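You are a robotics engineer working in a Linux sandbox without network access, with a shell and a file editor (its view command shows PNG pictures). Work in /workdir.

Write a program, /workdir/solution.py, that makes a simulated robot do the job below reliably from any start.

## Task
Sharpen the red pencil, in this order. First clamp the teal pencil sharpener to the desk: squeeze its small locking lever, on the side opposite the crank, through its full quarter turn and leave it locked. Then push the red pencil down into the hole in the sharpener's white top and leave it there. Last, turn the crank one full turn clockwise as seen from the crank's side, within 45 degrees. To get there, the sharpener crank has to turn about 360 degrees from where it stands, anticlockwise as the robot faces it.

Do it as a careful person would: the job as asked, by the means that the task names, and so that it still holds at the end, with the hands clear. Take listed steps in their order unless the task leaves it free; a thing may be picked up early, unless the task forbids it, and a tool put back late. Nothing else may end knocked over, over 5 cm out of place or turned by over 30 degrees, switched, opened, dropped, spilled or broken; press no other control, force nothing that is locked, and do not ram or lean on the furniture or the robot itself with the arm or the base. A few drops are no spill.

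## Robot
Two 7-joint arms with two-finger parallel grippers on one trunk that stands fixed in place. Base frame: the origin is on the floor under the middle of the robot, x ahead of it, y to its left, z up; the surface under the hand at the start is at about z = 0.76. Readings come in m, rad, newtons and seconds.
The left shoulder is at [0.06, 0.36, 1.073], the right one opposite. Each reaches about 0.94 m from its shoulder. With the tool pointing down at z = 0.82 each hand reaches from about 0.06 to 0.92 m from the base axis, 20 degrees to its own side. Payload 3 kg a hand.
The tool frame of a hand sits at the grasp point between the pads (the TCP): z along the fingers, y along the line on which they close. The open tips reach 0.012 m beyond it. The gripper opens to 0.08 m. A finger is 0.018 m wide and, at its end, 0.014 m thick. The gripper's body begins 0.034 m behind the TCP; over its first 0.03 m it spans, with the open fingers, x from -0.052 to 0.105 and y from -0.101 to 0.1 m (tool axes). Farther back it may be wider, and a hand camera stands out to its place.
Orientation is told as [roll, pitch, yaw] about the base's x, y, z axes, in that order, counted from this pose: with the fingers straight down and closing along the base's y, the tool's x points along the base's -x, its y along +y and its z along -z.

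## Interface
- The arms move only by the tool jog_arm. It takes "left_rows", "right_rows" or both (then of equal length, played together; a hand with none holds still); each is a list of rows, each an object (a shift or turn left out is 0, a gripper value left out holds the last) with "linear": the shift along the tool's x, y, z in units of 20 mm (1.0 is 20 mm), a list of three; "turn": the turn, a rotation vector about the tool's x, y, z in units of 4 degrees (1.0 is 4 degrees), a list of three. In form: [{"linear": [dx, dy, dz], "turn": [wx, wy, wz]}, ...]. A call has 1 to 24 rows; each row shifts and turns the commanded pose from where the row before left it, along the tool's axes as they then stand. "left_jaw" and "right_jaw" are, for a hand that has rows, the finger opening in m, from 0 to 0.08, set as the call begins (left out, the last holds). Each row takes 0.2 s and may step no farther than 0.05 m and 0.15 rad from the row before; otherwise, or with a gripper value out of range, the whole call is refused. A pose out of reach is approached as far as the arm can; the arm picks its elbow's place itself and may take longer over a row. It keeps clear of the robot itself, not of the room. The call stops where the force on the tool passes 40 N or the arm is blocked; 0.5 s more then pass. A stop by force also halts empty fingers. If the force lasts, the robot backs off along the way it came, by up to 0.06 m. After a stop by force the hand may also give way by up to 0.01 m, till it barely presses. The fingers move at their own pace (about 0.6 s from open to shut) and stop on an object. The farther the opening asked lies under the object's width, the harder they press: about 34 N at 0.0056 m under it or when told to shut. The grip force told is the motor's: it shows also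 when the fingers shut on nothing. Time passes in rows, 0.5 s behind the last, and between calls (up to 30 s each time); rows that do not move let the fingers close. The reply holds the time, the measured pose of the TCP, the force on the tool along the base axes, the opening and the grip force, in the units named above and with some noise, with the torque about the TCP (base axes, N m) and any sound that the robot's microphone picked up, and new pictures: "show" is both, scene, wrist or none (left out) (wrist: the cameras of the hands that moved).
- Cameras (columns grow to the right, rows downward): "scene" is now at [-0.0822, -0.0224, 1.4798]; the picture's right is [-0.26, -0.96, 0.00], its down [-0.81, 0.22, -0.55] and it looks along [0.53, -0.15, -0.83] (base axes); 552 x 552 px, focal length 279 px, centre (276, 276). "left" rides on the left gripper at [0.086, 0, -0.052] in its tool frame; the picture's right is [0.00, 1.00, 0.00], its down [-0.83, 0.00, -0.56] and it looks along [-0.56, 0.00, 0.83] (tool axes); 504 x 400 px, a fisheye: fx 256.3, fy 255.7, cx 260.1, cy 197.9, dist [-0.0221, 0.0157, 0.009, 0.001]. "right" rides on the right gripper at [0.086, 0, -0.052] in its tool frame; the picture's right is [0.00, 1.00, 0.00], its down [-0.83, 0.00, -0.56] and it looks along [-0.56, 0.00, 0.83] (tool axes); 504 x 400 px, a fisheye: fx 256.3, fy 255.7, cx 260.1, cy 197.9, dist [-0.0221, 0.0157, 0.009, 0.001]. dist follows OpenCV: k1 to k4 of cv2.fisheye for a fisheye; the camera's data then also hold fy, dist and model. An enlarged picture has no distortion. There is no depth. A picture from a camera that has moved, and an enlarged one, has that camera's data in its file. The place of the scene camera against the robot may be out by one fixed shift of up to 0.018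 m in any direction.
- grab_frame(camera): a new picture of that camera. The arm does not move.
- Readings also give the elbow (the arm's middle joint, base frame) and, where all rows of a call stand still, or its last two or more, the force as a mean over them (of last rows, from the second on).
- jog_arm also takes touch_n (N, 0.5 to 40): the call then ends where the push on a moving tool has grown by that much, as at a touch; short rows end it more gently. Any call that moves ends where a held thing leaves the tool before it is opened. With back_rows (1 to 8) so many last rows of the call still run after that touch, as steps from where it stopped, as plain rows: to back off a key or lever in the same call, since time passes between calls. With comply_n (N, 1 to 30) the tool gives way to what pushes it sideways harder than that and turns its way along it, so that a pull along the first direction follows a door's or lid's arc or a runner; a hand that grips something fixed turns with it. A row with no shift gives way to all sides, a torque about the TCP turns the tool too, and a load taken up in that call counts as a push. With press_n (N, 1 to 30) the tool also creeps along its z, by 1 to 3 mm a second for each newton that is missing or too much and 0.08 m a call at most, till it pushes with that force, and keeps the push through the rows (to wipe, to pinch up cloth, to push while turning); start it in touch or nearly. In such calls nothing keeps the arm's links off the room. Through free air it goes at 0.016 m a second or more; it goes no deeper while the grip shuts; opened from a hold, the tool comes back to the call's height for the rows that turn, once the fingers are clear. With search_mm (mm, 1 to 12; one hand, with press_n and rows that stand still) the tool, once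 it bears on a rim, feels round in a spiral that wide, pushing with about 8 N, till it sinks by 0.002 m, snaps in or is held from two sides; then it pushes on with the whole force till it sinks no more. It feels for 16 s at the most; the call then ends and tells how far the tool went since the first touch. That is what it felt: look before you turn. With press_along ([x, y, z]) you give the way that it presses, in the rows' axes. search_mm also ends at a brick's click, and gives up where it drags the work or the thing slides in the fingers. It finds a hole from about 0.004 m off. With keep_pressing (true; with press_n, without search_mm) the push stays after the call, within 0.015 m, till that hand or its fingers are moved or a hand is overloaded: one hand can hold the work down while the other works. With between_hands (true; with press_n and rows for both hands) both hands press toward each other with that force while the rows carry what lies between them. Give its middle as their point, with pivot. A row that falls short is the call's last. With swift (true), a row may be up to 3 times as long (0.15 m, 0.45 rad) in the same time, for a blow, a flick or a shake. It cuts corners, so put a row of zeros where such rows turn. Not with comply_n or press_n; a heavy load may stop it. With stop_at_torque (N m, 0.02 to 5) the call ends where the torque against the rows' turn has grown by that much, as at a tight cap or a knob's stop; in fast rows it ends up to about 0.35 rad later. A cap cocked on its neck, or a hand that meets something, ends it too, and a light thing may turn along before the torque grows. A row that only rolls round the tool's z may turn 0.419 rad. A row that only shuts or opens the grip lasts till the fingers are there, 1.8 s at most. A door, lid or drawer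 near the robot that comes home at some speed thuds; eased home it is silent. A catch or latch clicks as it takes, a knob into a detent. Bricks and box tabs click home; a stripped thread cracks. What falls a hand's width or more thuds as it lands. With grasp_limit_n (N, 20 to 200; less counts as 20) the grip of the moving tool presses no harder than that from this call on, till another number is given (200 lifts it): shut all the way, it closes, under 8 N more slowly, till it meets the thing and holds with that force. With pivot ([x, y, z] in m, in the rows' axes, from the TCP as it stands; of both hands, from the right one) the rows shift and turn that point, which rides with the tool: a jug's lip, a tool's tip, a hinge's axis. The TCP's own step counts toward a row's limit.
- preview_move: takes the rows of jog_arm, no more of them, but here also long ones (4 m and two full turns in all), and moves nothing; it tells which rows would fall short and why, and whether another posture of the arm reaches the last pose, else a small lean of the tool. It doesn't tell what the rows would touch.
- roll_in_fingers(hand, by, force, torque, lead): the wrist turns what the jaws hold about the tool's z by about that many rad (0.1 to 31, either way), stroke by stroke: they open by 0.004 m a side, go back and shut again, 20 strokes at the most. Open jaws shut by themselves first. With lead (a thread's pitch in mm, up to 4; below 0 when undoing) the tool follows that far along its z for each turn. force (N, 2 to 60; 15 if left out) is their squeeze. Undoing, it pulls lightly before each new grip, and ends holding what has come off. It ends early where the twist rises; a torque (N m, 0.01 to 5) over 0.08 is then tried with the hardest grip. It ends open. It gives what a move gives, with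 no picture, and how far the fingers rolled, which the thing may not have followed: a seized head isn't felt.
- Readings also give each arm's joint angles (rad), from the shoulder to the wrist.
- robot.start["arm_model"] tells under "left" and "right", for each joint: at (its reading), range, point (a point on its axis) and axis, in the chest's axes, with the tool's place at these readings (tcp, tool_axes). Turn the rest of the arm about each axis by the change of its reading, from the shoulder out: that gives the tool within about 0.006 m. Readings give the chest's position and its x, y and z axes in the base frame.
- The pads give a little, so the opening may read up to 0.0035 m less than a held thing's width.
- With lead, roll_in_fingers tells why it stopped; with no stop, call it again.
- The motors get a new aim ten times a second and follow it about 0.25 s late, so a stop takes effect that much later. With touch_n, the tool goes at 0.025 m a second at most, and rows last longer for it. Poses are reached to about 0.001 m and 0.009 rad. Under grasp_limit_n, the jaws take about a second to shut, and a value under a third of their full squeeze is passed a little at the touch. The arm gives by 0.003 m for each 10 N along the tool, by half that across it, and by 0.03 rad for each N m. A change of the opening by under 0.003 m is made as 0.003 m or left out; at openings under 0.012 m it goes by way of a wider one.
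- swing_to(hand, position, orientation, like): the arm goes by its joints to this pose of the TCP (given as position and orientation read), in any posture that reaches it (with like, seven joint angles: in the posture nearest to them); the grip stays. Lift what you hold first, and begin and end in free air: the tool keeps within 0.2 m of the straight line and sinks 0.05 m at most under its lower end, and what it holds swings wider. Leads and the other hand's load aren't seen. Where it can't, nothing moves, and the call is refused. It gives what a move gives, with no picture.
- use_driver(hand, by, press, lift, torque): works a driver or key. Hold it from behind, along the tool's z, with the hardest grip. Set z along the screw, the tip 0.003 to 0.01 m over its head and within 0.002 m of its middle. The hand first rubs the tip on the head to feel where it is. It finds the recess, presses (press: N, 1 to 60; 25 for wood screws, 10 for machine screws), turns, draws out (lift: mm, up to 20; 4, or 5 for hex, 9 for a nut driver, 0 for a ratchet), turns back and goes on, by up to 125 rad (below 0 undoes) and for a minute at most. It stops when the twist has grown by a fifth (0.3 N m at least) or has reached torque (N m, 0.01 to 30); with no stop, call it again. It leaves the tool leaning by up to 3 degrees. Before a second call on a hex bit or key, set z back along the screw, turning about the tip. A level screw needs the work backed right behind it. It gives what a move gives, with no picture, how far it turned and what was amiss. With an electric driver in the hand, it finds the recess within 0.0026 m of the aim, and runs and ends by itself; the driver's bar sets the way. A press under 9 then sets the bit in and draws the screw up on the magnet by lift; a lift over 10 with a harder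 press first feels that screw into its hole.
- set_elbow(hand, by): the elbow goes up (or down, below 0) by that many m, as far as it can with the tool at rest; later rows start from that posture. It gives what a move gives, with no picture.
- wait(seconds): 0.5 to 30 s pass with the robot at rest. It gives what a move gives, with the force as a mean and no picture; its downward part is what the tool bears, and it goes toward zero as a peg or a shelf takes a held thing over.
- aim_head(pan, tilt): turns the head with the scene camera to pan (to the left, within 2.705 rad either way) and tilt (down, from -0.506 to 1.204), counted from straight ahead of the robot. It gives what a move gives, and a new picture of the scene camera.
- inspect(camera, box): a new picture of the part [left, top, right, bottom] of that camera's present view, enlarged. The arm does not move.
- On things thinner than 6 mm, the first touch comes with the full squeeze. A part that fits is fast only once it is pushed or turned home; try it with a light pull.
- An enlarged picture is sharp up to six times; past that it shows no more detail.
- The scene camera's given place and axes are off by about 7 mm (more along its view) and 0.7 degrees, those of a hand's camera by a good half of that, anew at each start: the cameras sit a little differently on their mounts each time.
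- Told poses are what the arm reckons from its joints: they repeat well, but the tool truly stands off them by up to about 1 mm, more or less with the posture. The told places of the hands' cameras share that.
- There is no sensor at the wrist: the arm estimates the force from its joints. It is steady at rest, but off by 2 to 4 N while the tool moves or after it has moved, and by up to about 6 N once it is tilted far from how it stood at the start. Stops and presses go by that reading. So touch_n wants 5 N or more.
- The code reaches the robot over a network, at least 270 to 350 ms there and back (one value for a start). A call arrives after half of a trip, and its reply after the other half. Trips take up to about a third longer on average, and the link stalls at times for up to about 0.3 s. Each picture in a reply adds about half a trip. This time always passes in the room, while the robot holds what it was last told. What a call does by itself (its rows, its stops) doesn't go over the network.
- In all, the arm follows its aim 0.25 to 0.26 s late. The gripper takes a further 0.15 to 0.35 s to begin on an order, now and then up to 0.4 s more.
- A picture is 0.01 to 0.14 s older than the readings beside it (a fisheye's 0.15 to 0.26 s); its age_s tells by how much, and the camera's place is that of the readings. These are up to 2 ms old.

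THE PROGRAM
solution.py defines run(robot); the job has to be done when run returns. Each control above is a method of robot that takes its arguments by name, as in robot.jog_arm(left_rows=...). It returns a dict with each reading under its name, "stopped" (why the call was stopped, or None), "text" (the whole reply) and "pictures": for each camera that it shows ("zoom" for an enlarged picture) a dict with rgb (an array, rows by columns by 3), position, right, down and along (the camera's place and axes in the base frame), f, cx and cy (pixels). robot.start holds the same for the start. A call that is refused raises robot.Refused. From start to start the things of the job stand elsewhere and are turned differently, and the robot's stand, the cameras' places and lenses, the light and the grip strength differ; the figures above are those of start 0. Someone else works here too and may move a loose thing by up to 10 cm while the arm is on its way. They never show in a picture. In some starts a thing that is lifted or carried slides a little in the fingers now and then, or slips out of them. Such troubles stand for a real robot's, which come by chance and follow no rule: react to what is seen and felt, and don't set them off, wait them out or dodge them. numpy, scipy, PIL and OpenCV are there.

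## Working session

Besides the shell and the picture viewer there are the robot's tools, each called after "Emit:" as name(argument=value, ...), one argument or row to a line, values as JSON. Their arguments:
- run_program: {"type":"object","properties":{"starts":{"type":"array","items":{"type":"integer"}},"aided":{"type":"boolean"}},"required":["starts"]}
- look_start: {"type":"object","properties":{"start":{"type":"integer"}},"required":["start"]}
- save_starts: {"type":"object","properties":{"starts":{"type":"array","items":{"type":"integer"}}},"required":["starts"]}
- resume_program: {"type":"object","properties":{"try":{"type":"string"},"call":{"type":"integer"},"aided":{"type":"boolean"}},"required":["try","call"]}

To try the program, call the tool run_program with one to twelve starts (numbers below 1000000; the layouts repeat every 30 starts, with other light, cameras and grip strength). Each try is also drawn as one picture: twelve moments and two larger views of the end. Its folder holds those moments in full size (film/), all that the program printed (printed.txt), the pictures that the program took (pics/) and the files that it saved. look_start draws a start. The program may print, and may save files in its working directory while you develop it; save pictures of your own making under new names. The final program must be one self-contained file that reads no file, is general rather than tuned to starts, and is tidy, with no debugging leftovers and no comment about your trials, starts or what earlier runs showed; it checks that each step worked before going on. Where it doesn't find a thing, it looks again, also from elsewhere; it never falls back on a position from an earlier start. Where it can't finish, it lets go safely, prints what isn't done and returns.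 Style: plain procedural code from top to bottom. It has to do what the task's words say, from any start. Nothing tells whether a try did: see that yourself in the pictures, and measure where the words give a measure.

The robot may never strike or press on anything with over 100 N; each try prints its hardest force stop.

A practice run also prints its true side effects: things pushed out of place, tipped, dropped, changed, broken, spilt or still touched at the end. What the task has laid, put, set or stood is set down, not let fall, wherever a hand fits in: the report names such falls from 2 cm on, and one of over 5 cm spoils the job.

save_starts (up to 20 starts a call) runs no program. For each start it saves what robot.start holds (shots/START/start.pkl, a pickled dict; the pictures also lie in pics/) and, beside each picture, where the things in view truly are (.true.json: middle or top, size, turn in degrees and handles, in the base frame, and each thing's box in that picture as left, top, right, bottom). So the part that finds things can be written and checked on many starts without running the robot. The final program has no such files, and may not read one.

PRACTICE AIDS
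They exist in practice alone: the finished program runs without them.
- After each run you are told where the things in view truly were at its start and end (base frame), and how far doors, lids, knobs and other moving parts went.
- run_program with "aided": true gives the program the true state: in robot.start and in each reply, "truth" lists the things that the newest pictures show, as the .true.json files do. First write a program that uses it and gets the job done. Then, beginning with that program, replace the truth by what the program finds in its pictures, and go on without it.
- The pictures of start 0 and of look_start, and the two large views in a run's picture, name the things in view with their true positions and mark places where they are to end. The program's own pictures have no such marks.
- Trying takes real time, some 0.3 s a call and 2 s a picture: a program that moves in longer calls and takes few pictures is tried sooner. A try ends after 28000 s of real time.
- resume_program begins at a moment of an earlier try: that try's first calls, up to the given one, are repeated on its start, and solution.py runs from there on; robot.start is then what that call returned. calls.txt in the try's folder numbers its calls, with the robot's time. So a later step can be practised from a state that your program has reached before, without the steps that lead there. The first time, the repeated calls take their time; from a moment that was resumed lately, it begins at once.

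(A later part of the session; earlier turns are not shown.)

```bash
cd /workdir && cat src/30_move.py src/60_job.py src/92_clamp.py
```

```text
# ---------------------------------------------------------------- moving

def call(s, control, **arguments):
    try:
        reply = getattr(s["robot"], control)(**arguments)
    except s["robot"].Refused as refusal:
        raise Upset(f"{control} was refused: {refusal}") from refusal
    sounds(s, reply)  #DBG
    s["now"] = {**s["now"], **reply}
    return reply


def tool_pose(s, hand):
    pose = shift(s["now"][hand + "_position"])
    pose[:3, :3] = Rotation.from_euler("xyz", s["now"][hand + "_orientation"]).as_matrix()
    return pose @ FINGERS_DOWN


def grip_width(s, hand):
    return s["now"][hand + "_grip_width"]


def jog(s, hand, path, pace=SLOW, jaw=None, **options):
    """Plays the path, whose first pose stands for the hand's present aim. False if the arm was stopped."""
    rows = []
    for start, end in zip(path[:-1], path[1:]):
        step = np.linalg.inv(start) @ end
        count = 1 + int(max(np.linalg.norm(step[:3, 3]) / pace[0], np.linalg.norm(rotvec_of(step)) / pace[1]))
        for k in range(count):
            row = np.linalg.inv(between(start, end, k / count)) @ between(start, end, (k + 1) / count)
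            rows.append({"linear": (row[:3, 3] / 0.02).tolist(), "turn": (rotvec_of(row) / (4 * DEG)).tolist()})
    if jaw is not None:
        options[hand + "_jaw"] = jaw
    for first in range(0, len(rows), 24):
        if call(s, "jog_arm", **{hand + "_rows": rows[first:first + 24]}, **options)["stopped"]:
            dbg(s, "stopped", hand, s["now"]["stopped"], s["now"][hand + "_contact_force"])  #DBG
            return False
    return True


def go(s, hand, poses, pace=SLOW, jaw=None, **options):
    """Takes the hand through these poses in free air."""
    if not jog(s, hand, [tool_pose(s, hand), *poses], pace, jaw, **options):
        raise Upset(f"the {hand} arm was stopped on its way: {s['now']['stopped']}")


def stand(s, hand, rows, jaw=None, **options):
    """Rows without motion, to work the fingers or to press."""
    return jog(s, hand, [np.eye(4)] * (rows + 1), jaw=jaw, **options)


def press_down(s, hand, force, rows, **options):
    return stand(s, hand, rows, press_n=force, press_along=(-tool_pose(s, hand)[2, :3]).tolist(), **options)


def holds(s, hand, width):
    """Whether the fingers are pressing on something of about this width."""
    return s["now"][hand + "_grasp_force"] > 5 and abs(grip_width(s, hand) + 0.002 - width) < 0.002 + 0.1 * width


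def park(s, hand):
    """Takes the hand from free air to its resting place by the safest of a few ways, and puts the elbow back up."""
    tool, rest = tool_pose(s, hand), shift(PARK[hand]) @ FINGERS_DOWN
    paths = np.array([travel(hand, tool, rest, 10)] + [
        [shift(offset / 2) @ tool, shift(offset) @ tool, *travel(hand, shift(offset) @ tool, rest, 8)]
        for offset in DETOURS * (1, SIDE[hand], 1)])
    costs = rate(s, hand, paths, fingers(grip_width(s, hand)))[0] + 0.05 * np.arange(len(paths))
    dbg(s, "park", hand, costs)  #DBG
    go(s, hand, paths[costs.argmin()], FAST)
    if abs(joints_of(s, hand)[2]) > 0.35:
        like = follow(s, hand, np.array([[rest] * 3]))[0][0, -1]
        dbg(s, "swing", hand, joints_of(s, hand), like)  #DBG
        with contextlib.suppress(Upset):
            call(s, "swing_to", hand=hand, position=list(PARK[hand]), orientation=[0, 0, 0], like=like.tolist())


def arrive(s, hand, costs, routes, jaw=None):
    """Goes along the best route's way and on to the first pose of its work. Gives the poses of that work."""
    if costs[0] > TOO_RISKY:
        raise Upset(f"the {hand} arm has too little room")
    s["last"] = hand
    go(s, hand, routes[0, :WAY - 2], FAST, jaw)
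    go(s, hand, routes[0, WAY - 2:WAY + 1], MEDIUM)
    dbg(s, "arrived", hand, joints_of(s, hand), (tool_pose(s, hand) - routes[0, WAY])[:3, 3] * 1000)  #DBG
    return routes[0, WAY:]


def let_go(s, hand):
    """Opens the fingers, if they hold something."""
    if s["now"][hand + "_grasp_force"] > 5 and grip_width(s, hand) > 0.003:
        stand(s, hand, 5, jaw=min(grip_width(s, hand) + 0.024, 0.08))


def withdraw(s):
    """Lets go, draws the fingers back along their length and brings both hands to rest, the last to come first."""
    hands = s["last"], OTHER[s["last"]]
    for hand in hands:
        let_go(s, hand)
    for hand, _ in itertools.product(hands, range(3)):
        if np.linalg.norm(tool_pose(s, hand)[:3, 3] - PARK[hand]) > 0.02:
            with contextlib.suppress(Upset):
                jog(s, hand, [np.eye(4), shift(-0.06 * Z)])
                park(s, hand)


def attempt(s, step, *arguments):
    """Runs a step and brings the hands to rest, however it ends. Gives what the step gives, None after a setback."""
    try:
        result = step(s, *arguments)
    except Upset as problem:
        print("Setback:", problem)
        result = None
    withdraw(s)
    return result


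# ---------------------------------------------------------------- clamping the sharpener

def roomy_place(s, home):
    """Where the sharpener should stand for both hands to have room: as it is, or a few centimetres off its home."""
    def cost_at(pose):
        there = supposing(s, sharpener=pose)
        crowded = lack(room_gap(s, place(pose, skin(s["solids"], 0.02))).min(), 0.04, 0.02)
        return lever_choice(there)[0] + crank_choice(there)[0] + crowded

    options = [(cost_at(s["sharpener"]) - 1.5, s["sharpener"])]
    if options[0][0] > 1.5:
        for way, spin in itertools.product((135, 180, 225), (-22, 0, 22)):
            there = shift(0.038 * place(turn(way * DEG * Z), X)) @ home @ turn(spin * DEG * Z)
            options.append((cost_at(there), there))
    dbg(s, "places", np.array([option[0] for option in options]))  #DBG
    return min(options, key=lambda option: option[0])[1]


def come_close(s, hand, costs, routes, jaw):
    """Brings the hand to the end of the best route to the sharpener, looking at it on the way. Gives the tool's pose."""
    work = arrive(s, hand, costs, routes, jaw)
    for pose in work[1:]:
        check_sharpener(s, hand)
        go(s, hand, [pose], touch_n=10)
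    return work[-1]


def move_sharpener(s, goal):
    """Lifts the sharpener just clear of the desk and stands it at the goal."""
    works = hold_works()
    options = []
    for hand in SIDE:
        at_goal = rate(supposing(s, sharpener=goal), hand, goal @ works, fingers(0.08))[0]
        options.append((hand, *best_routes(s, hand, s["sharpener"] @ works, at_goal, fingers(0.08))[:2]))
    hand, costs, routes = min(options, key=lambda option: option[1][0])
    dbg(s, "move", hand, costs[0], describe(s, routes[0, -1]))  #DBG
    grip = come_close(s, hand, costs, routes, 0.08)
    stand(s, hand, 6, jaw=0, grasp_limit_n=200)
    if not holds(s, hand, 2 * CAP[1][0]):
        raise Upset("the fingers missed the sharpener's cap")
    carried = np.linalg.inv(grip) @ s["sharpener"]
    there, lift = goal @ np.linalg.inv(carried), shift(0.004 * Z)
    jog(s, hand, [grip, lift @ grip, lift @ there, there], CREEP)
    s["sharpener"] = level(tool_pose(s, hand) @ carried)
    dbg(s, "moved", s["now"][hand + "_contact_force"], truths(s))  #DBG


def press_lever_home(s, hand, end, unloaded):
    """Presses on in small steps from the end of the lever's arc. True if the lever's stop is felt at that height."""
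    for _ in range(20):
        force, short = s["now"][hand + "_contact_force"][2] - unloaded, tool_pose(s, hand)[2, 3] - end[2, 3]
        dbg(s, "press", force, short * 1000)  #DBG
        if force > (16 if short < 0.0015 else 28) or short < -0.007 or not jog(s, hand, [end, shift(-0.0012 * Z) @ end]):
            break
    return force > 16 and -0.007 < short < 0.002


def push_lever(s):
    """One hand presses the sharpener onto the desk while the other pushes the lever over. True if it felt home."""
    _, pusher, costs, routes = lever_choice(s)
    dbg(s, "lever", _, pusher, costs[0], describe(s, routes[0, -1]))  #DBG
    holder = OTHER[pusher]
    come_close(s, holder, costs, routes, 0)
    costs, routes, _ = lever_routes(s, pusher)
    dbg(s, "push", costs[0], why(s), describe(s, routes[0, -1]), _[0, WAY])  #DBG
    work = arrive(s, pusher, costs, routes, 0)
    go(s, pusher, work[1:2], touch_n=10)
    unloaded = s["now"][pusher + "_contact_force"][2]
    if not press_down(s, holder, 25, 10, keep_pressing=True):
        raise Upset("the press on the sharpener was stopped")
    dbg(s, "holding", s["now"][holder + "_contact_force"], truths(s))  #DBG
    s["lever"] = 90 * DEG
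    if not jog(s, pusher, work[1:], CREEP):
        raise Upset("the lever's push was stopped")
    dbg(s, "pushed", unloaded, s["now"][pusher + "_contact_force"], (tool_pose(s, pusher) - work[-1])[:3, 3] * 1000, s["now"][holder + "_contact_force"])  #DBG
    home = press_lever_home(s, pusher, work[-1], unloaded)
    dbg(s, "pressed", home, s["now"][pusher + "_contact_force"], (tool_pose(s, pusher) - work[-1])[:3, 3] * 1000, truths(s))  #DBG
    for hand in (pusher, holder):
        go(s, hand, [shift(0.02 * Z) @ tool_pose(s, hand)])
    return home


def stands_fast(s):
    """Whether the sharpener withstands a light push from the side, which a loose one would yield to."""
    works = s["sharpener"] @ nudge_works()
    hand, costs, routes = min([(hand, *best_routes(s, hand, works[:, :3], carried=fingers(0))[:2]) for hand in SIDE],
                              key=lambda option: option[1][0])
    dbg(s, "nudge", hand, costs[0], describe(s, routes[0, -1]))  #DBG
    work = arrive(s, hand, costs, routes, 0)
    go(s, hand, work[1:], touch_n=10)
    inward = unit(work[2, :3, 3] - work[1, :3, 3])
    resisted = not jog(s, hand, [work[2], shift(0.014 * inward) @ work[2]], (0.001, 0.01), touch_n=9)
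    dbg(s, "nudged", resisted, (tool_pose(s, hand) - work[2])[:3, 3] @ inward * 1000, s["now"][hand + "_contact_force"])  #DBG
    go(s, hand, work[1:2])
    return resisted


def clamp(s):
    """Locks the lever. That needs more than one sign, and its stop felt counts twice as much as the sight of it."""
    measure_sharpener(s)
    home, goal, signs = s["sharpener"], None, 0
    for _ in range(8):
        if s["lever"] > 25 * DEG:
            goal = s["sharpener"]
        elif goal is None or apart(goal, s["sharpener"]) > 0.012:
            goal = roomy_place(s, home)
        felt = attempt(s, push_lever) if apart(goal, s["sharpener"]) <= 0.012 else attempt(s, move_sharpener, goal)
        left_at = s["sharpener"]
        measure_sharpener(s)
        if apart(left_at, s["sharpener"]) > 0.025:
            home = s["sharpener"]
        if felt is not None:
            signs += 2 * felt + int(s["lever"] > LOCKED)
        if signs >= 3:
            return
    raise Upset("the lever would not go over")


# ---------------------------------------------------------------- the pencil

def pick_pencil(s, pencil):
    """Picks the pencil up. Gives the hand and the pencil's pose in its frame."""
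    options = []
    for (held, drawback), hand in itertools.product(pencil_grips(), SIDE):
        if all(option[0] > drawback for option in options):
            costs, routes, _ = pencil_routes(s, hand, pencil, held)
            dbg(s, "pick", hand, held[0, 3], costs[0], why(s), "|", insert_routes(s, hand, held)[0][0], why(s))  #DBG
            onward = min(insert_routes(s, hand, held)[0][0], 4)
            options.append((drawback + costs[0] + onward, hand, held, costs, routes))
    _, hand, held, costs, routes = min(options, key=lambda option: option[0])
    arrive(s, hand, costs, routes, 0.03)
    grip = pencil_under(s, hand, pencil) @ np.linalg.inv(held)
    go(s, hand, [shift(0.035 * Z) @ grip], MEDIUM)
    grip = pencil_under(s, hand, pencil) @ np.linalg.inv(held)
    jog(s, hand, [tool_pose(s, hand), grip], touch_n=8)
    dbg(s, "down", (tool_pose(s, hand) - grip)[:3, 3] * 1000)  #DBG
    stand(s, hand, 6, jaw=0, grasp_limit_n=200)
    if not holds(s, hand, 2 * PENCIL_RADIUS):
        raise Upset("the fingers missed the pencil")
    go(s, hand, [shift(0.03 * Z) @ grip])
    dbg(s, "picked", grip_width(s, hand))  #DBG
    go(s, hand, [shift(0.13 * Z) @ grip], MEDIUM)
    return hand, held


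def push_pencil_in(s, hand, held):
    """Brings the held pencil over the hole and pushes it home. Gives None, or else how it is now held."""
    mouth = place(s["sharpener"], HOLE_MOUTH)
    for _ in range(3):
        costs, routes, _ = insert_routes(s, hand, held)
        dbg(s, "insert", costs[0], why(s), describe(s, routes[0, -1]))  #DBG
        if costs[0] > 4:
            break
        arrive(s, hand, costs, routes)
        for _ in range(4):
            held = see_held_pencil(s, hand, held)
            pencil = tool_pose(s, hand) @ held
            point, tilt = place(pencil, PENCIL_LENGTH / 2 * X), np.cross(pencil[:3, 0], -Z)
            aim = shift(mouth + 0.01 * Z - point) @ turn(tilt, point) @ tool_pose(s, hand)
            if np.linalg.norm(tilt) > 0.2:
                break
            go(s, hand, [aim])
            if np.linalg.norm(point - mouth - 0.01 * Z) < 0.003:
                jog(s, hand, [tool_pose(s, hand), shift(-(HOLE_DEPTH + 0.02) * Z) @ aim], CREEP, touch_n=10)
                depth = aim[2, 3] - tool_pose(s, hand)[2, 3] - 0.01
                dbg(s, "in", depth, s["now"][hand + "_contact_force"], truths(s, "p"))  #DBG
                if depth > 0.025:
                    press_down(s, hand, 12, 6)
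                    dbg(s, "in", aim[2, 3] - tool_pose(s, hand)[2, 3] - 0.01, s["now"][hand + "_contact_force"], truths(s, "p"))  #DBG
                    return None
                go(s, hand, [shift(0.02 * Z) @ aim])
    return held


def lay_pencil_down(s, hand, held, pencil):
    """Lowers the held pencil onto the desk, by touch."""
    costs, routes, _ = pencil_routes(s, hand, pencil, held)
    work = arrive(s, hand, costs, routes)
    jog(s, hand, [tool_pose(s, hand), shift(-0.003 * Z) @ work[-1]], touch_n=8)


def fetch_pencil(s):
    """Finds the pencil, picks it up and pushes it in. If it won't go in, it is laid back where it was."""
    pencil = find_pencil(s)
    s.setdefault("pencil place", pencil)
    hand, held = pick_pencil(s, pencil)
    try:
        held = push_pencil_in(s, hand, held)
    finally:
        if held is not None and holds(s, hand, 2 * PENCIL_RADIUS):
            go(s, hand, [shift(0.04 * Z) @ tool_pose(s, hand)])
            lay_pencil_down(s, hand, held, s["pencil place"])
    s["solids"] = s["solids"] + [STANDING_PENCIL]


def insert_pencil(s):
    bare = s["solids"]
    for _ in range(15):
        attempt(s, fetch_pencil)
        s["solids"] = bare + [STANDING_PENCIL]
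        if pencil_stands(s):
            return
        s["solids"] = bare
    raise Upset("the pencil would not go in")


# ---------------------------------------------------------------- the crank

def work_crank(s, goal):
    """Turns the crank on to the goal, stroke by stroke, taking a new hold of the handle for each."""
    _, hand, camera_outside = crank_choice(s)
    count = int(np.ceil(abs(goal - s["crank"]) / STROKE - 0.2))
    sweep = (goal - s["crank"]) / count
    costs, routes, _ = handle_routes(s, hand, sweep, camera_outside)
    dbg(s, "crank", hand, camera_outside, costs[0], why(s))  #DBG
    go(s, hand, arrive(s, hand, costs, routes, 0.03)[1:2], touch_n=10)
    for _ in range(count):
        cost, stroke = next_stroke(s, hand, sweep, camera_outside)
        if cost > TOO_RISKY:
            raise Upset(f"the {hand} arm has too little room at the crank")
        go(s, hand, stroke[:1], MEDIUM)
        stand(s, hand, 6, jaw=0, grasp_limit_n=20)
        dbg_list.append(grip_width(s, hand))  #DBG
        if not (holds(s, hand, 2 * HANDLE[1][1]) and jog(s, hand, stroke, CREEP) and holds(s, hand, 2 * HANDLE[1][1])):
            raise Upset("the fingers lost the crank's handle")
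        dbg(s, "stroke", describe(s, stroke[0]), cost, why(s), dbg_list.pop(), grip_width(s, hand), s["now"][hand + "_contact_force"], truths(s))  #DBG
        stand(s, hand, 3, jaw=0.03)
        s["crank"] += sweep
    go(s, hand, [clear_of_handle(s) @ tool_pose(s, hand)])


def turn_crank(s):
    goal = s["crank"] + 2 * np.pi
    s["solids"] = HOUSING + [STANDING_PENCIL]
    for _ in range(5):
        attempt(s, work_crank, goal)
        measure_sharpener(s)
        if abs(goal - s["crank"]) < 20 * DEG:
            return
    raise Upset(f"the crank is {(goal - s['crank']) / DEG:.0f} degrees short of its turn")


def run(robot):
    s = {"robot": robot, "now": dict(robot.start), "arms": robot.start["arm_model"], "last": "left",
         "chest": shift(robot.start["chest position"]), "lenses": dict(robot.start["pictures"]),
         "offsets": {camera: np.zeros(3) for camera in ("scene", *SIDE)}, "room": np.ones(MAP_SHAPE, np.float32),
         "sharpener": shift(-Z), "solids": HOUSING + [WEB, HANDLE, TAB], "lever": 0.0, "crank": 0.0, "doubted": shift(-Z)}
    s["chest"][:3, :3] = np.transpose(robot.start["chest axes"])
    s["tag"] = "map"  #DBG
    steps = [("clamping the sharpener", clamp), ("putting the pencil in", insert_pencil), ("turning the crank", turn_crank)]
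    try:
        for hand in SIDE:
            go(s, hand, [shift(PARK[hand]) @ FINGERS_DOWN], FAST)
        s["lenses"].update(call(s, "aim_head", pan=0, tilt=0.9)["pictures"])
        survey(s)
        while steps:
            steps[0][1](s)
            steps.pop(0)
        if s["lever"] > LOCKED and pencil_stands(s):
            print("Done: the sharpener is clamped, the pencil is in and the crank has made its turn.")
        else:
            print("Not done: the lever or the pencil has not stayed in place.")
    except Upset as problem:
        print(f"Not done: {', '.join(name for name, _ in steps)} ({problem}).")
        with contextlib.suppress(Upset):
            withdraw(s)
def seg(P,a,b):
    a=np.array(a);b=np.array(b);t=np.clip((P-a)@(b-a)/((b-a)@(b-a)),0,1);return np.linalg.norm(P-a-t[...,None]*(b-a),axis=-1)
def true_room(P):
    def cyl(x,y,r,top): return distance_to([((x,y,0.76),(r,r,top-0.76),2)],P)
    return np.minimum.reduce([cyl(.74,-.16,.032,.823),cyl(.67,-.27,.03,.838),cyl(.86,-.18,.06,.792),cyl(.9,.12,.085,.785),seg(P,(.9,.12,.78),(.912,.163,1.03))-.012,seg(P,(.912,.163,1.03),(.83,-.05,1.19))-.01,
        seg(P,(.826,-.055,1.19),(.82,-.08,1.13))-.035, distance_to([((.82,-.095,1.10),(.072,.072,.025),2)],P),cyl(.462,.468,.12,.806),cyl(.7,-.6,.09,.87),cyl(.93,-.28,.05,.95),0.96-P[...,0]])
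def survey(s):
    c=things(s,'scribbled card',None)
    off=np.array(c[0]['centre'])-[0.6,0.26,0.76] if c else np.array(things(s,'rubber stamp',False)[0]['centre'])-[0.67,-0.27,0.799]
    G=np.stack(np.meshgrid(*[np.arange(n) for n in MAP_SHAPE],indexing='ij'),-1).astype(np.float32)*MAP_CELL+MAP_CORNER+MAP_CELL/2
    s['room']=true_room(G-off); measure_sharpener(s)
def measure_sharpener(s):
    for cam in ('scene','left','right'):
        s['truth']=s['robot'].grab_frame(camera=cam)['truth']
        t=things(s,'pencil sharpener',False) or things(s,'sharpener hole',False)
        if t: break
    t=t[0]; s['sharpener']=shift([*t.get('top',t.get('centre'))[:2],0.76])@turn((t['yaw']-90)*DEG*Z)
    for l in things(s,'suction lever',False): s['lever']=l['now']*DEG
    dbg(s,'true',s['sharpener'][:2,3]*1000,t['yaw'],s['lever']/DEG)
def check_sharpener(s,hand): pass
def insert_pencil(s):
    attempt(s,stands_fast); measure_sharpener(s)
    raise Upset('end')
_dbg=dbg
def dbg(s,*a):
    if a[0] not in ('park','swing','arrived','press','places'): _dbg(s,*a)
```

```bash
cd /workdir && cat src/40_see.py src/42_sharp.py src/44_map.py src/46_pencil.py
```

```text
# ---------------------------------------------------------------- pictures

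def project(picture, points):
    """The pixels at which the picture shows these points."""
    x, y, z = [(points - picture["position"]) @ picture[axis] for axis in ("right", "down", "along")]
    if "dist" in picture:
        radius = np.hypot(x, y) + 1e-9
        angle = np.arctan2(radius, z)
        scale = angle * np.polyval([*picture["dist"][::-1], 1], angle ** 2) / radius
    else:
        scale = 1 / np.maximum(z, 1e-6)
    return np.stack([picture["f"] * scale * x + picture["cx"], picture.get("fy", picture["f"]) * scale * y + picture["cy"]], -1)


def sample(picture, grid):
    """The picture's colours at a grid of points, NaN where it doesn't show them."""
    pixels = (project(picture, grid) - 0.5).astype(np.float32)
    return cv2.remap(picture["rgb"].astype(np.float32), pixels, None, cv2.INTER_LINEAR, borderValue=(np.nan,) * 3)


def plane_grid(middle, right, down, columns, rows):
    return middle + (np.arange(columns) - (columns - 1) / 2)[:, None] * right + (
        np.arange(rows) - (rows - 1) / 2)[:, None, None] * down


def shoot(s, camera, target=None, reach=0.11):
    """A new picture of a camera, enlarged round the target if one is given."""
    if target is None:
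        picture = call(s, "grab_frame", camera=camera)["pictures"][camera]
    else:
        lens = dict(s["lenses"][camera])
        if camera in SIDE:
            tool = tool_pose(s, camera)
            lens.update(zip(("right", "down", "along"), CAMERA_AXES @ tool[:3, :3].T), position=place(tool, CAMERA_AT))
        middle = project(lens, target)
        half = lens["f"] * reach / np.linalg.norm(target - lens["position"])
        box = np.clip([middle - half, middle + half], 0, lens["rgb"].shape[1::-1]).round().astype(int)
        picture = call(s, "inspect", camera=camera, box=box.ravel().tolist())["pictures"]["zoom"]
    picture = dict(picture, camera=camera, told=picture["position"], turned=np.eye(3),
                   arms={hand: (tool_pose(s, hand), arm_body(s, hand, joints_of(s, hand))[1], grip_width(s, hand))
                         for hand in SIDE})
    if camera in SIDE:
        picture["turned"] = tool_pose(s, camera)[:3, :3]
    keep(s, picture)  #DBG
    return corrected(picture, s["offsets"])


def corrected(picture, offsets):
    """The picture with its camera's place put right by the offset found for that camera's mount."""
    return dict(picture, position=picture["told"] + picture["turned"] @ offsets[picture["camera"]])


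def look_poses(target, azimuths, dips, distances):
    """Tool poses from which the hand's camera looks at the target, for all mixes of these values."""
    tools = leaning([0], np.array(dips) - CAMERA_DIP, azimuths)
    return np.concatenate([shift(target) @ tools @ shift(-CAMERA_AT - distance * CAMERA_AXES[2]) for distance in distances])


def look_from(s, hand, poses, bias=0):
    """Takes the hand to the cheapest of these poses. False if none is safe."""
    paths = travel(hand, tool_pose(s, hand), poses, 6)
    costs = rate(s, hand, paths, fingers(0.08))[0] + bias
    if costs.min() > 1.5:
        return False
    s["last"] = hand
    go(s, hand, [*paths[costs.argmin()], poses[costs.argmin()]], FAST, 0.08)
    return True


def ray_depth(solid, pose, origin, rays):
    """How far along each ray it meets the solid that stands at the pose; inf where it doesn't."""
    middle, half, axis = solid
    start = (place(np.linalg.inv(pose), origin) - middle) / half
    ways = np.moveaxis((rays @ pose[:3, :3] + 1e-9) / half, -1, 0)
    spans = [(-start[k] / ways[k], 1 / np.abs(ways[k])) for k in range(3) if axis in (None, k)]
    if axis is not None:
        i, j = axis - 1, axis - 2
        square = ways[i] ** 2 + ways[j] ** 2
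        centre = -(start[i] * ways[i] + start[j] * ways[j]) / square
        spans.append((centre, np.sqrt(np.maximum(centre ** 2 - (start[i] ** 2 + start[j] ** 2 - 1) / square, 0))))
    near = np.maximum.reduce([centre - width for centre, width in spans])
    far = np.minimum.reduce([centre + width for centre, width in spans])
    return np.where((near < far) & (near > 0), near, np.inf)


def unhidden(picture, grid):
    """The picture's colours at a grid of points, NaN where one of the robot's hands is in the way."""
    step = 1 + len(grid) // 150
    rays = grid[step // 2::step, step // 2::step] - picture["position"]
    hidden = np.zeros(rays.shape[:2], bool)
    for hand, (tool, _, opening) in picture["arms"].items():
        for middle, half, axis in fingers(opening) + HAND[:2 if hand == picture["camera"] else None]:
            hidden |= ray_depth((middle, np.add(half, 0.005), axis), tool, picture["position"], rays) < 1
    colours = sample(picture, grid)
    colours[cv2.resize(hidden.astype(np.uint8), grid.shape[1::-1]) > 0] = np.nan
    return colours


# ---------------------------------------------------------------- seeing the sharpener

def colour_classes(colours):
    """For each pixel how teal, white and black it is, from -1 to 1; 0 where it isn't seen."""
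    red, green, blue = np.moveaxis(colours, -1, 0)
    bright = colours.max(-1) + 10
    teal = np.minimum.reduce([(green - red) / bright - 0.12, (green - blue) / bright + 0.16,
                              (blue - green) / bright + 0.3, (bright - 50) / 200]) / 0.1
    white = np.minimum((0.26 - np.ptp(colours, axis=-1) / bright) / 0.08, (bright - 120) / 30)
    black = np.minimum((95 - bright) / 25, -teal)
    return np.nan_to_num(np.clip(np.stack([teal, np.minimum(white, 0.6 - teal), black], -1), -1, 1)).astype(np.float32)


def patch_of(picture, pose, cell, slack):
    """The part of a picture round the sharpener, in cells of a given size at the sharpener's distance."""
    middle = place(pose, SHARPENER_MIDDLE)
    along = unit(middle - picture["position"])
    right = unit(np.cross(along, Z))
    steps = cell * np.array([right, np.cross(along, right)])
    margin = int(slack / cell)
    size = int(0.17 / cell) + 2 * margin
    grid = plane_grid(middle, *steps, size, size)
    return {"picture": picture, "classes": colour_classes(unhidden(picture, grid)), "middle": middle, "steps": steps,
            "rays": grid[margin:-margin, margin:-margin] - picture["position"], "margin": margin, "cell": cell}


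def drawing(patch, pose, lever, crank):
    """Where the sharpener would show teal, white and black in the patch."""
    parts = [(pose, solid, colour) for solid, colour in PAINTED]
    parts += [(pose @ turn(lever * X, LEVER_HUB), solid, colour) for solid, colour in ((TAB, WHITE), (STEM, STEEL))]
    parts += [(pose @ turn(-crank * X, CRANK_HUB), solid, colour) for solid, colour in ((HANDLE, WHITE), (WEB, STEEL))]
    depths = np.array([ray_depth(solid, at, patch["picture"]["position"], patch["rays"]) for at, solid, _ in parts])
    colours = np.array([colour for *_, colour in parts], np.float32)
    return colours[depths.argmin(0)] * np.isfinite(depths.min(0))[..., None]


def peak_of(values):
    """The place of the highest value, in fractions of a step."""
    best = int(np.clip(np.argmax(values), 1, len(values) - 2))
    before, here, after = values[best - 1:best + 2]
    return best + np.clip(0.5 * (after - before) / max(2 * here - before - after, 1e-9), -1, 1)


def match(patch, pose, lever, crank):
    """The area on which the drawing agrees with the patch where it fits best, and where its middle is then."""
    scores = cv2.matchTemplate(patch["classes"], drawing(patch, pose, lever, crank), cv2.TM_CCORR)
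    scores = cv2.GaussianBlur(scores, (0, 0), 1)
    cells = np.array([peak_of(scores.max(0)), peak_of(scores.max(1))]) - patch["margin"]
    return scores.max() * patch["cell"] ** 2, patch["middle"] + cells @ patch["steps"]


def best_angle(patches, angles, state):
    """The angle at which the sharpener's drawing fits best; state gives pose, lever and crank for an angle."""
    scores = [sum(match(patch, *state(angle))[0] for patch in patches) for angle in angles]
    return np.interp(peak_of(scores), range(len(angles)), angles)


def sighting(s, picture, slack):
    """How well the picture shows the sharpener near its place, 1 at best, and how far from that place."""
    patch = patch_of(corrected(picture, s["offsets"]), s["sharpener"], 0.001, slack)
    state = s["sharpener"], s["lever"], s["crank"]
    score, middle = match(patch, *state)
    inner = slice(patch["margin"], -patch["margin"])
    seen = (drawing(patch, *state).sum(-1) * patch["classes"][inner, inner].any(-1)).sum() * patch["cell"] ** 2
    return score / max(seen, 0.002), middle - patch["middle"]


def fit_sharpener(s, pictures, cell, slack, spins, calibrate=False):
    """Moves the sharpener's pose to where the pictures show it.

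    With calibrate, the offsets of the cameras from their told places are fitted too.
    """
    pose = s["sharpener"]
    patches = [patch_of(corrected(picture, s["offsets"]), pose, cell, slack) for picture in pictures]
    pose = pose @ turn(best_angle(patches, spins * DEG, lambda spin: (pose @ turn(spin * Z), s["lever"], s["crank"])) * Z)
    sights = [unit(match(patch, pose, s["lever"], s["crank"])[1] - patch["picture"]["position"]) for patch in patches]

    def offsets_of(values):
        return {**s["offsets"], **dict(zip(SIDE, values[2:].reshape(-1, 3)))}

    def misses(values):
        middle = [*values[:2], DESK_Z + SHARPENER_MIDDLE[2]]
        off = [np.cross(middle - corrected(picture, offsets_of(values))["position"], sight)
               for picture, sight in zip(pictures, sights)]
        return np.concatenate(off + [0.1 * values[2:]])

    values = least_squares(misses, [*pose[:2, 3], *[0] * 6 * calibrate], loss="soft_l1", f_scale=0.002).x
    s["res"] = misses(values)[:3 * len(pictures)]  #DBG
    s["sharpener"], s["offsets"] = moved_to(pose, [*values[:2], DESK_Z]), offsets_of(values)


def fit_lever_and_crank(s, pictures):
    """Reads the lever's angle once it has been pushed, and the crank's within half a turn of where it is thought to be.

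    Only small white things count, so that glare or paper is not taken for the tab or the handle.
    """
    pose = s["sharpener"]
    patches = [patch_of(corrected(picture, s["offsets"]), pose, 0.0012, 0.003) for picture in pictures]
    for patch in patches:
        white = np.maximum(patch["classes"][..., 1], 0)
        patch["classes"][..., 1] = 2 * cv2.morphologyEx(white, cv2.MORPH_TOPHAT, cv2.getStructuringElement(cv2.MORPH_ELLIPSE, (21, 21)))
    if s["lever"] != 0:
        s["lever"] = best_angle(patches, np.arange(-10, 101, 5) * DEG, lambda angle: (pose, angle, s["crank"]))
    for steps in (np.arange(-180, 181, 12), np.arange(-12, 13, 3)):
        s["crank"] = best_angle(patches, s["crank"] + steps * DEG, lambda angle: (pose, s["lever"], angle))


def spot_sharpener(s, pictures):
    """Finds the sharpener roughly, anywhere on the desk. False if the pictures don't show it."""
    grid = plane_grid(np.array([0.55, 0, DESK_Z + BODY[0][2]]), 0.005 * X, 0.005 * Y, 160, 240)
    teal = sum(np.maximum(colour_classes(unhidden(picture, grid))[..., 0], 0) for picture in pictures)
    teal = cv2.GaussianBlur(teal, (0, 0), 6)
    for _ in range(5):
        spot = grid[np.unravel_index(teal.argmax(), teal.shape)]
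        teal[np.linalg.norm(grid - spot, axis=-1) < 0.08] = 0
        s["sharpener"] = shift([*spot[:2], DESK_Z])
        fit_sharpener(s, pictures, 0.003, 0.04, np.arange(-15, 376, 15))
        fit_sharpener(s, pictures, 0.002, 0.015, np.arange(-20, 21, 5))
        dbg(s, "spot", s["sharpener"][:2, 3] * 1000, np.array([sighting(s, picture, 0.012)[0] for picture in pictures]))  #DBG
        if sum(sighting(s, picture, 0.012)[0] > 0.5 for picture in pictures) >= 2:
            return True
    return False


# ---------------------------------------------------------------- mapping the other things

def stereo(first, second):
    """A depth picture from two pictures taken side by side, and the points that it shows."""
    focal, reach, size = 220, 96, 560
    base = second["position"] - first["position"]
    right = unit(base)
    down = unit(np.cross(first["along"], right))
    rays = plane_grid(np.cross(right, down), right / focal, down / focal, size + 2 * reach, size)
    views = [unhidden(picture, picture["position"] + rays) for picture in (first, second)]
    matcher = cv2.StereoSGBM_create(0, reach, 5, 600, 2400, 1, 31, 10, 60, 1, cv2.STEREO_SGBM_MODE_SGBM_3WAY)
    disparity = matcher.compute(*[np.nan_to_num(view).astype(np.uint8) for view in views]) / 16
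    seen = [ndimage.minimum_filter(np.isfinite(view[..., 0]), 9) for view in views]
    rows, columns = np.indices(disparity.shape)
    good = seen[0] & seen[1][rows, columns - disparity.clip(0).astype(int)] & (disparity > 4)
    over_desk = disparity - focal * np.linalg.norm(base) * rays[..., 2] / (DESK_Z - first["position"][2])
    disparity -= np.median(np.append(over_desk[good & (np.abs(over_desk) < 1.5)], 0))
    depth = focal * np.linalg.norm(base) / np.where(good, disparity, np.nan)
    points = first["position"] + rays[good] * depth[good, None]
    for _, balls, _ in first["arms"].values():
        points = points[spatial.distance.cdist(points, balls).min(1) > 2.5 * BALL]
    return {"position": first["position"], "right": right, "down": down, "along": np.cross(right, down), "f": focal,
            "cx": size / 2 + reach, "cy": size / 2, "depth": depth.astype(np.float32)}, points.astype(np.float32)


def map_room(s, pairs):
    """Notes for each cell of the map how far it is from the nearest other thing that stands on the desk."""
    views, clouds = zip(*[stereo(*[corrected(picture, s["offsets"]) for picture in pair]) for pair in pairs])
    edges = [corner + MAP_CELL * np.arange(count + 1) for corner, count in zip(MAP_CORNER, MAP_SHAPE)]
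    cells = np.argwhere(sum(np.histogramdd(cloud, edges)[0] for cloud in clouds) >= 4)
    points = MAP_CORNER + (cells + 0.5) * MAP_CELL
    hits = passes = 0
    for view in views:
        pixels = project(view, points).T[::-1]
        beyond = ndimage.map_coordinates(view["depth"], pixels - 0.5, order=0, cval=np.nan)
        beyond = beyond - (points - view["position"]) @ view["along"]
        hits, passes = hits + (np.abs(beyond) < 0.012), passes + (beyond > 0.012)
    own = distance_to(HOUSING + [TAB, CRANK_SWEEP, STANDING_PENCIL], place(np.linalg.inv(s["sharpener"]), points)) < 0.025
    free = np.ones(MAP_SHAPE, bool)
    free[tuple(cells[(hits >= 2) & (hits > passes / 2) & ~own & (points[:, 2] > DESK_Z + 0.025)].T)] = False
    groups, _ = ndimage.label(~free, np.ones((3, 3, 3)))
    free |= np.bincount(groups.ravel())[groups] < 12
    s["room"] = (ndimage.distance_transform_edt(free) * MAP_CELL).astype(np.float32)


# ---------------------------------------------------------------- seeing the pencil

def red_ridges(colours, cell):
    """How much redder than its surroundings each pixel is, counting only what is as thin as a pencil."""
    red = cv2.GaussianBlur(np.nan_to_num(colours @ np.float32([1, -2, 1])), (0, 0), 0.001 / cell)
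    return cv2.morphologyEx(red, cv2.MORPH_TOPHAT, cv2.getStructuringElement(cv2.MORPH_ELLIPSE, (int(0.016 / cell) | 1,) * 2))


def red_line(picture, plane, reach, angles, avoid=()):
    """The likeliest place for the pencil's red part in the xy of the plane: its strength and its pose."""
    cell = 0.0015
    grid = plane_grid(plane[:3, 3], cell * plane[:3, 0], cell * plane[:3, 1], *[int(2 * r / cell) for r in reach])
    ridges = np.minimum(red_ridges(unhidden(picture, grid), cell), 80)
    for pose in avoid:
        ridges[np.linalg.norm(grid - pose[:3, 3], axis=-1) < 0.06] = 0
    window = plane_grid(np.zeros(3), cell * X, cell * Y, 115, 115)
    options = []
    for angle in np.array(angles) * DEG:
        along, across, _ = np.abs(np.moveaxis(place(turn(-angle * Z), window), -1, 0))
        kernel = (across < 0.003) * (2.0 * (along < RED_LENGTH / 2) - (along < 0.085)) - 0.25 * (
            (np.abs(across - 0.012) < 0.003) & (along < RED_LENGTH / 2))
        response = cv2.filter2D(ridges, -1, kernel / (kernel > 0).sum(), borderType=cv2.BORDER_CONSTANT)
        options.append((response.max(), angle, response.argmax()))
    strength, angle, index = max(options)
    return strength, moved_to(plane @ turn(angle * Z), grid.reshape(-1, 3)[index])


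def trace(picture, line):
    """Sets a line found by red_line exactly on the red. Gives its pose and where along its x the red is seen."""
    cell = 0.0005
    along, across = np.arange(-200, 201) * cell, np.arange(-40, 41) * cell
    for _ in range(2):
        grid = plane_grid(line[:3, 3], cell * line[:3, 0], cell * line[:3, 1], len(along), len(across))
        ridges = red_ridges(unhidden(picture, grid), cell) * (np.abs(across) < 0.009)[:, None]
        level = np.percentile(ridges.max(0), 70)
        red = ndimage.binary_opening(ridges[34:47].mean(0) > max(0.35 * level, 20), np.ones(10))
        if red.sum() < 40:
            break
        weights = np.clip(ridges[:, red] / ridges[:, red].max(0) - 0.3, 0, 0.3)
        middles = across @ weights / weights.sum(0)
        slope, offset = least_squares(lambda v: v[0] * along[red] + v[1] - middles, [0, 0], loss="cauchy", f_scale=0.0005).x
        line = line @ shift(offset * Y) @ turn(slope * Z)
    return line, along[red]


def cone_contrast(picture, line):
    """How much the place beyond the red's +x end looks like a point of bare wood."""
    grid = plane_grid(place(line, (RED_LENGTH / 2 + 0.007, 0, 0)), 0.001 * line[:3, 0], 0.001 * line[:3, 1], 7, 19)
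    colours = sample(picture, grid).mean(1)
    steps = colours[8:11].mean(0) - np.array([colours[:4].mean(0), colours[-4:].mean(0)])
    return np.nan_to_num(max(steps[:, 1].min(), 2 * (steps[:, 1] - steps[:, 2]).min()))


def lying_pencil(pictures, near):
    """The pose of the pencil on the desk near a place, x toward its point; None if it isn't seen there."""
    lines, lead = [], 0
    for picture in pictures:
        line, red = trace(picture, red_line(picture, shift(near[:3, 3]), (0.13, 0.13), range(0, 180, 3))[1])
        dbg_list.append((len(red) * 0.5, np.ptp(red) * 1000 if len(red) else 0))  #DBG
        if len(red) > 220 and abs(np.ptp(red) - RED_LENGTH) < 0.012:
            line = line @ shift((red[0] + red[-1]) / 2 * X)
            if lines and line[:3, 0] @ lines[0][:3, 0] < 0:
                line = line @ turn(np.pi * Z)
            lead += cone_contrast(picture, line) - cone_contrast(picture, line @ turn(np.pi * Z))
            lines.append(line)
    dbg_list.append(float(lead))  #DBG
    if not lines:
        return None, 0
    line = between(lines[0], lines[-1], 0.5) @ turn(np.pi * (lead < 0) * Z)
    return line @ shift((PENCIL_LENGTH - RED_LENGTH) / 2 * X), abs(lead)


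def pencil_over_hole(s, picture, expected):
    """The pencil at or over the hole as the picture shows it in the xz of its expected pose.

    Gives its pose, told by the lower end of its red, and the length over which red is seen; or None.
    The sharpener in the same picture shows how far the camera is off.
    """
    quality, off = sighting(s, picture, 0.04 if picture["camera"] == "scene" else 0.01)
    picture = dict(picture, position=picture["position"] - off)
    plane = expected @ turn(90 * DEG * X)
    line, red = trace(picture, red_line(picture, plane, (0.12, 0.08), range(-45, 46, 3))[1])
    dbg(s, "over hole", picture["camera"], quality, off * 1000, len(red) / 2, np.ptp(red) * 1000 if len(red) else 0)  #DBG
    if quality < 0.4 or len(red) < 130:
        return None
    lower_end = red[-1] - PENCIL_RADIUS * np.tan(np.arcsin(unit(line[:3, 3] - picture["position"]) @ line[:3, 0]))
    return line @ shift((lower_end + PENCIL_LENGTH / 2 - RED_LENGTH) * X) @ turn(-90 * DEG * X), lower_end - red[0]
```

```bash
cd /workdir && cat src/50_look.py src/80_dbg.py; cat dat.py ld.py ed.py
```

```text
# ---------------------------------------------------------------- going to look

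def survey(s):
    """Looks over the whole desk with both hands, finds the sharpener and maps the other things."""
    for drawn_back in (0, 0.06, 0.12):
        triples = []
        for hand in SIDE:
            for position, yaw in STATIONS[hand]:
                station = shift(position - drawn_back * X * (yaw == 0)) @ leaning([0], [-22], [yaw])[0]
                triples.append([])
                for corner in shift(np.array([(-0.035, 0), (0, 0.04), (0.035, 0)]) @ CAMERA_AXES[:2]):
                    go(s, hand, [*travel(hand, tool_pose(s, hand), station @ corner, 2), station @ corner], FAST, 0.08)
                    triples[-1].append(shoot(s, hand))
            park(s, hand)
        if spot_sharpener(s, [triple[-1] for triple in triples]):
            map_room(s, [pair for triple in triples for pair in itertools.combinations(triple, 2)])
            return
    raise Upset("the sharpener is not to be seen")


def measure_sharpener(s):
    """Measures the sharpener's pose, lever and crank from several sides; searches for it if it is gone."""
    for _ in range(4):
        s["tag"] = "sharp"  #DBG
        target, pictures = place(s["sharpener"], SHARPENER_MIDDLE), []
        for hand in SIDE:
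            for azimuth in (80, 45, 5):
                poses = look_poses(target, -SIDE[hand] * (azimuth + np.array([0, -12, 12, -24])), [45, 35], [0.3, 0.26])
                if look_from(s, hand, poses, 0.03 * np.arange(len(poses))):
                    pictures.append(shoot(s, hand, target))
            park(s, hand)
        if len(pictures) >= 2:
            trial = supposing(s)
            fit_sharpener(trial, pictures, 0.0015, 0.02, np.arange(-18, 19, 3), True)
            fit_lever_and_crank(trial, pictures)
            fit_sharpener(trial, pictures, 0.0008, 0.005, np.arange(-3, 4), True)
            qualities = [sighting(trial, picture, 0.003)[0] for picture in pictures]
            measured(trial, qualities)  #DBG
            if min(qualities) > 0.45:
                s.update(trial)
                return
        s["tag"] = "map"  #DBG
        survey(s)
    raise Upset("the sharpener can't be measured")


def doubt(s, name, pose):
    """Breaks the step off to look for a thing anew, unless that was just done and it was found at this same pose."""
    if apart(s["doubted"], pose) > 0.005:
        s["doubted"] = pose
        raise Upset(f"the {name} is no longer where it was")


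def check_sharpener(s, hand):
    """Makes sure, with the camera of a hand that is near it, that the sharpener has not been moved."""
    s["tag"] = "stay"  #DBG
    quality, off = sighting(s, shoot(s, hand), 0.03)
    dbg(s, "stayed", quality, off * 1000)  #DBG
    if quality < 0.25 or np.linalg.norm(off) > 0.008:
        doubt(s, "sharpener", s["sharpener"])


def pencil_seen_closely(s, guess):
    """The pose of the pencil that seems to lie at the guess, from a close look; None if it isn't there."""
    pictures, target = [], guess[:3, 3]
    hand = "left" if target[1] > -0.05 else "right"
    for azimuth in (0, 50, 95, -40):
        poses = look_poses(target, -SIDE[hand] * (azimuth + np.array([0, 15, -15])), [65, 50], [0.26, 0.33])
        if look_from(s, hand, poses, 0.03 * np.arange(len(poses))):
            pictures.append(shoot(s, hand, target, 0.13))
            pencil, certainty = lying_pencil(pictures, guess)
            dbg(s, "close", hand, azimuth, certainty, pencil_error(s, pencil), dbg_list)  #DBG
            dbg_list.clear()  #DBG
            if certainty > 30:
                break
    park(s, hand)
    return pencil if pictures and certainty > 10 else None


def find_pencil(s):
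    """Searches the desk for the red pencil, with the head first and then with the hands."""
    s["tag"] = "find"  #DBG
    wrong = []
    for camera in ("scene", "left", "right") * 2:
        if camera in SIDE:
            position, yaw = STATIONS[camera][-1]
            drawn_back = 0.2 if len(wrong) < 3 else 0
            look_from(s, camera, shift(position - drawn_back * X) @ leaning([0], [-10, 0], [yaw]))
        picture = shoot(s, camera)
        if camera in SIDE:
            park(s, camera)
        strength, guess = red_line(picture, shift((0.55, 0, DESK_Z + PENCIL_RADIUS)), (0.4, 0.6), range(0, 180, 4), wrong)
        dbg(s, "guess", camera, strength, guess[:2, 3] * 1000)  #DBG
        pencil = pencil_seen_closely(s, guess)
        if pencil is not None:
            return pencil
        wrong.append(guess)
    raise Upset("the red pencil is not to be seen")


def pencil_under(s, hand, pencil):
    """The pose of the pencil as the hand that hovers over it sees it now."""
    s["tag"] = "hover"  #DBG
    seen, _ = lying_pencil([shoot(s, hand)], pencil)
    if seen is not None and seen[:3, 0] @ pencil[:3, 0] < 0:
        seen = seen @ shift((RED_LENGTH - PENCIL_LENGTH) * X) @ turn(np.pi * Z)
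    dbg(s, "hover", pencil_error(s, seen), dbg_list)  #DBG
    dbg_list.clear()  #DBG
    if seen is not None and apart(seen, pencil) < 0.02:
        return seen
    doubt(s, "pencil", pencil)
    return pencil


def views_of_hole(s, hand, toward):
    """Pictures of the hole and what is over it: by the head and, if more are asked for, by the given hand.

    They look roughly along the level direction toward.
    """
    s["tag"] = "hole"  #DBG
    target = place(s["sharpener"], HOLE_MOUTH) + 0.03 * Z
    yield shoot(s, "scene", target, 0.19)
    for spread in ((0, -15, 15, -30, 30), (-45, 45, -60, 60)):
        azimuths = np.arctan2(toward[1], toward[0]) / DEG + np.array(spread)
        if look_from(s, hand, look_poses(target, azimuths, [15, 25], [0.3, 0.36])):
            picture = shoot(s, hand, target, 0.19)
            park(s, hand)
            yield picture


def see_held_pencil(s, hand, held):
    """The pose that the pencil has in the tool's frame while it is held over the hole."""
    tool = tool_pose(s, hand)
    for picture in views_of_hole(s, OTHER[hand], tool[:3, 1] * np.sign(tool[0, 1])):
        seen = pencil_over_hole(s, picture, tool @ held)
        dbg(s, "held", picture["camera"], seen and held_error(s, seen[0]), "model", held_error(s, tool @ held))  #DBG
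        if seen and (abs(seen[1] - RED_LENGTH) < 0.008 or apart(seen[0], tool @ held) < 0.008):
            return np.linalg.inv(tool) @ seen[0]
    raise Upset("the pencil in the fingers is not to be seen")


def pencil_stands(s):
    """Whether the pencil stands in the hole, down to its bottom."""
    mouth = place(s["sharpener"], HOLE_MOUTH)
    for picture in views_of_hole(s, "left" if mouth[1] > -0.05 else "right", X):
        way = mouth - picture["position"]
        upright = shift(mouth + (PENCIL_LENGTH / 2 - HOLE_DEPTH) * Z) @ turn(np.arctan2(way[0], -way[1]) * Z) @ turn(90 * DEG * Y)
        seen = pencil_over_hole(s, picture, upright)
        if seen:
            lower_end = place(seen[0], (RED_LENGTH - PENCIL_LENGTH / 2) * X)
            dbg(s, "stands", (lower_end - mouth) * 1000, seen[1], truths(s, "p"))  #DBG
            if np.linalg.norm(lower_end - mouth) < 0.008 and abs(seen[1] - (PENCIL_LENGTH - HOLE_DEPTH)) < 0.014:
                return True
    return False


np.set_printoptions(precision=2,suppress=True,linewidth=200)
def dbg(s,*a):
    print(f"{s['now']['time_s']:.0f}",*[f'{x:.4g}' if isinstance(x,float) else x for x in a])
def why(s):
    return ' '.join(f'{n}{c:.1f}' for n,c in zip('miss lim elb shp shpB desk deskB arm room roomB'.split(),s['costs'][:,0]) if c>0.15)
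def describe(s,T):
    z=(np.linalg.inv(s['sharpener'])@T)[:3,2]; return f'z{z} yaw{np.degrees(np.arctan2(-T[0,1],T[1,1])):.0f}'
def things(s,name,fresh=True):
    if 'truth' not in s['robot'].start: return []
    if fresh: s['truth']=s['robot'].grab_frame(camera='scene')['truth']
    if fresh is None: s['truth']=s['robot'].start['truth']
    t=s['truth']; t=t['things'] if isinstance(t,dict) else t
    return [x for x in t if x['name']==name]
def red(s,fresh=True):
    return [t for t in things(s,'coloured pencil',fresh) if not(t['yaw']==90 and t['centre'][1]<-0.33 and t['tilt']==0)]
def truths(s,what=''):
    if what: return [(t['centre'],t['yaw'],t['tilt']) for t in red(s)]
    return [t['now'] for k,n in enumerate(('suction lever','sharpener crank')) for t in things(s,n,k==0)]+[(t['centre'],t['yaw'],t['tilt']) for t in things(s,'pencil sharpener',False)]
def keep(s,picture):
    import pickle
    s['n']=s.get('n',0)+1
    pickle.dump(dict(picture,tag=s.get('tag'),truth=s['now'].get('truth'),time=s['now']['time_s']),open(f"p{s['n']:03d}.pkl",'wb'))
dbg_list=[]
def sounds(s,reply):
    for l in reply['text'].split('\n'):
        if any(w in l.lower() for w in('sound','click','thud','heard')): print('   ',reply['time_s'],l)
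    if 'left_position' in reply:
        with open('trace.txt','a') as f:
            print(reply['time_s'],*[f"| {np.array(reply[h+'_position'])*1000} {np.degrees(reply[h+'_orientation']).round(1)} F{reply[h+'_contact_force']} T{reply[h+'_ft_torque']} w{reply[h+'_grip_width']} J{reply[h+'_joint angles']}" for h in SIDE],'|',reply['stopped'],file=f)

def measured(s,q):
    t=things(s,'sharpener hole') or things(s,'pencil sharpener',False); e=''
    if t:
        T=shift([*t[0].get('top',t[0].get('centre'))[:2],.76])@turn((t[0]['yaw']-90)*DEG*Z)
        e=np.r_[(s['sharpener']-T)[:2,3]*1000,np.degrees(rotvec_of(np.linalg.inv(T)@s['sharpener'])[2])]
    dbg(s,'measured',s['sharpener'][:2,3]*1000,'err',e,'lever',s['lever']/DEG,'crank',s['crank']/DEG,'q',np.array(q),truths(s)[:2],np.r_[s['offsets']['left'],s['offsets']['right']]*1000)
def pencil_error(s,P):
    if P is None: return None
    t=red(s)
    if not t: return P[:2,3]*1000
    T=shift([*t[0]['centre'][:2],.764])@turn(t[0]['yaw']*DEG*Z); D=np.linalg.inv(T)@P
    return np.r_[D[:2,3]*1000,np.degrees(rotvec_of(D)[2])]
def held_error(s,P):
    t=red(s); tilt=np.degrees(np.arccos(np.clip(-P[2,0],-1,1)))
    if not t: return np.r_[P[:3,3]*1000,tilt]
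    return np.r_[(P[:3,3]-t[0]['centre'])*1000,tilt,90-t[0]['tilt']]
import pickle,glob,numpy as np,cv2
def load(run,tag=None):
    L=[pickle.load(open(f,'rb')) for f in sorted(glob.glob(f'/workdir/runs/{run}/p[0-9]*.pkl'))]
    return [p for p in L if tag is None or p['tag']==tag]
def grid(ims,cols,out,size=None):
    if size: ims=[cv2.resize(i,size,interpolation=cv2.INTER_AREA) for i in ims]
    ims=[np.nan_to_num(i).clip(0,255).astype(np.uint8) for i in ims]
    ims=[i if i.ndim==3 else np.dstack([i]*3) for i in ims]
    while len(ims)%cols: ims.append(ims[0]*0)
    cv2.imwrite(out,np.vstack([np.hstack(ims[i:i+cols]) for i in range(0,len(ims),cols)])[...,::-1])
import sys,time,glob as _g
for _f in sorted(_g.glob('/workdir/src/[0-6]*.py'))+['/workdir/src/80_dbg.py']: exec(compile(open(_f).read(),_f,'exec'))
from dat import *
import an0
def fresh(): return {'lever':0.,'crank':0.,'offsets':{c:np.zeros(3) for c in ('scene','left','right')}}
def true_pose(n):
    c,yaw,off,pc,py=an0.layout(n%30); return shift([c[0],c[1],.76])@turn(yaw*Z)
def err(s,T):
    return np.r_[(s['sharpener']-T)[:2,3]*1000,np.degrees(rotvec_of(np.linalg.inv(T)@s['sharpener'])[2])]
def sub(f,a,b):
    f='/workdir/src/'+f; t=open(f).read(); assert t.count(a)==1,(f,a,t.count(a)); open(f,'w').write(t.replace(a,b))
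def redef(f,name,new):
    import re
    f='/workdir/src/'+f; t=open(f).read(); a=t.index('def '+name+'('); m=re.search(r'\n\n\n(?=\S)',t[a:]); b=a+m.start() if m else len(t.rstrip())
    open(f,'w').write(t[:a]+new.strip('\n')+t[b:])
```

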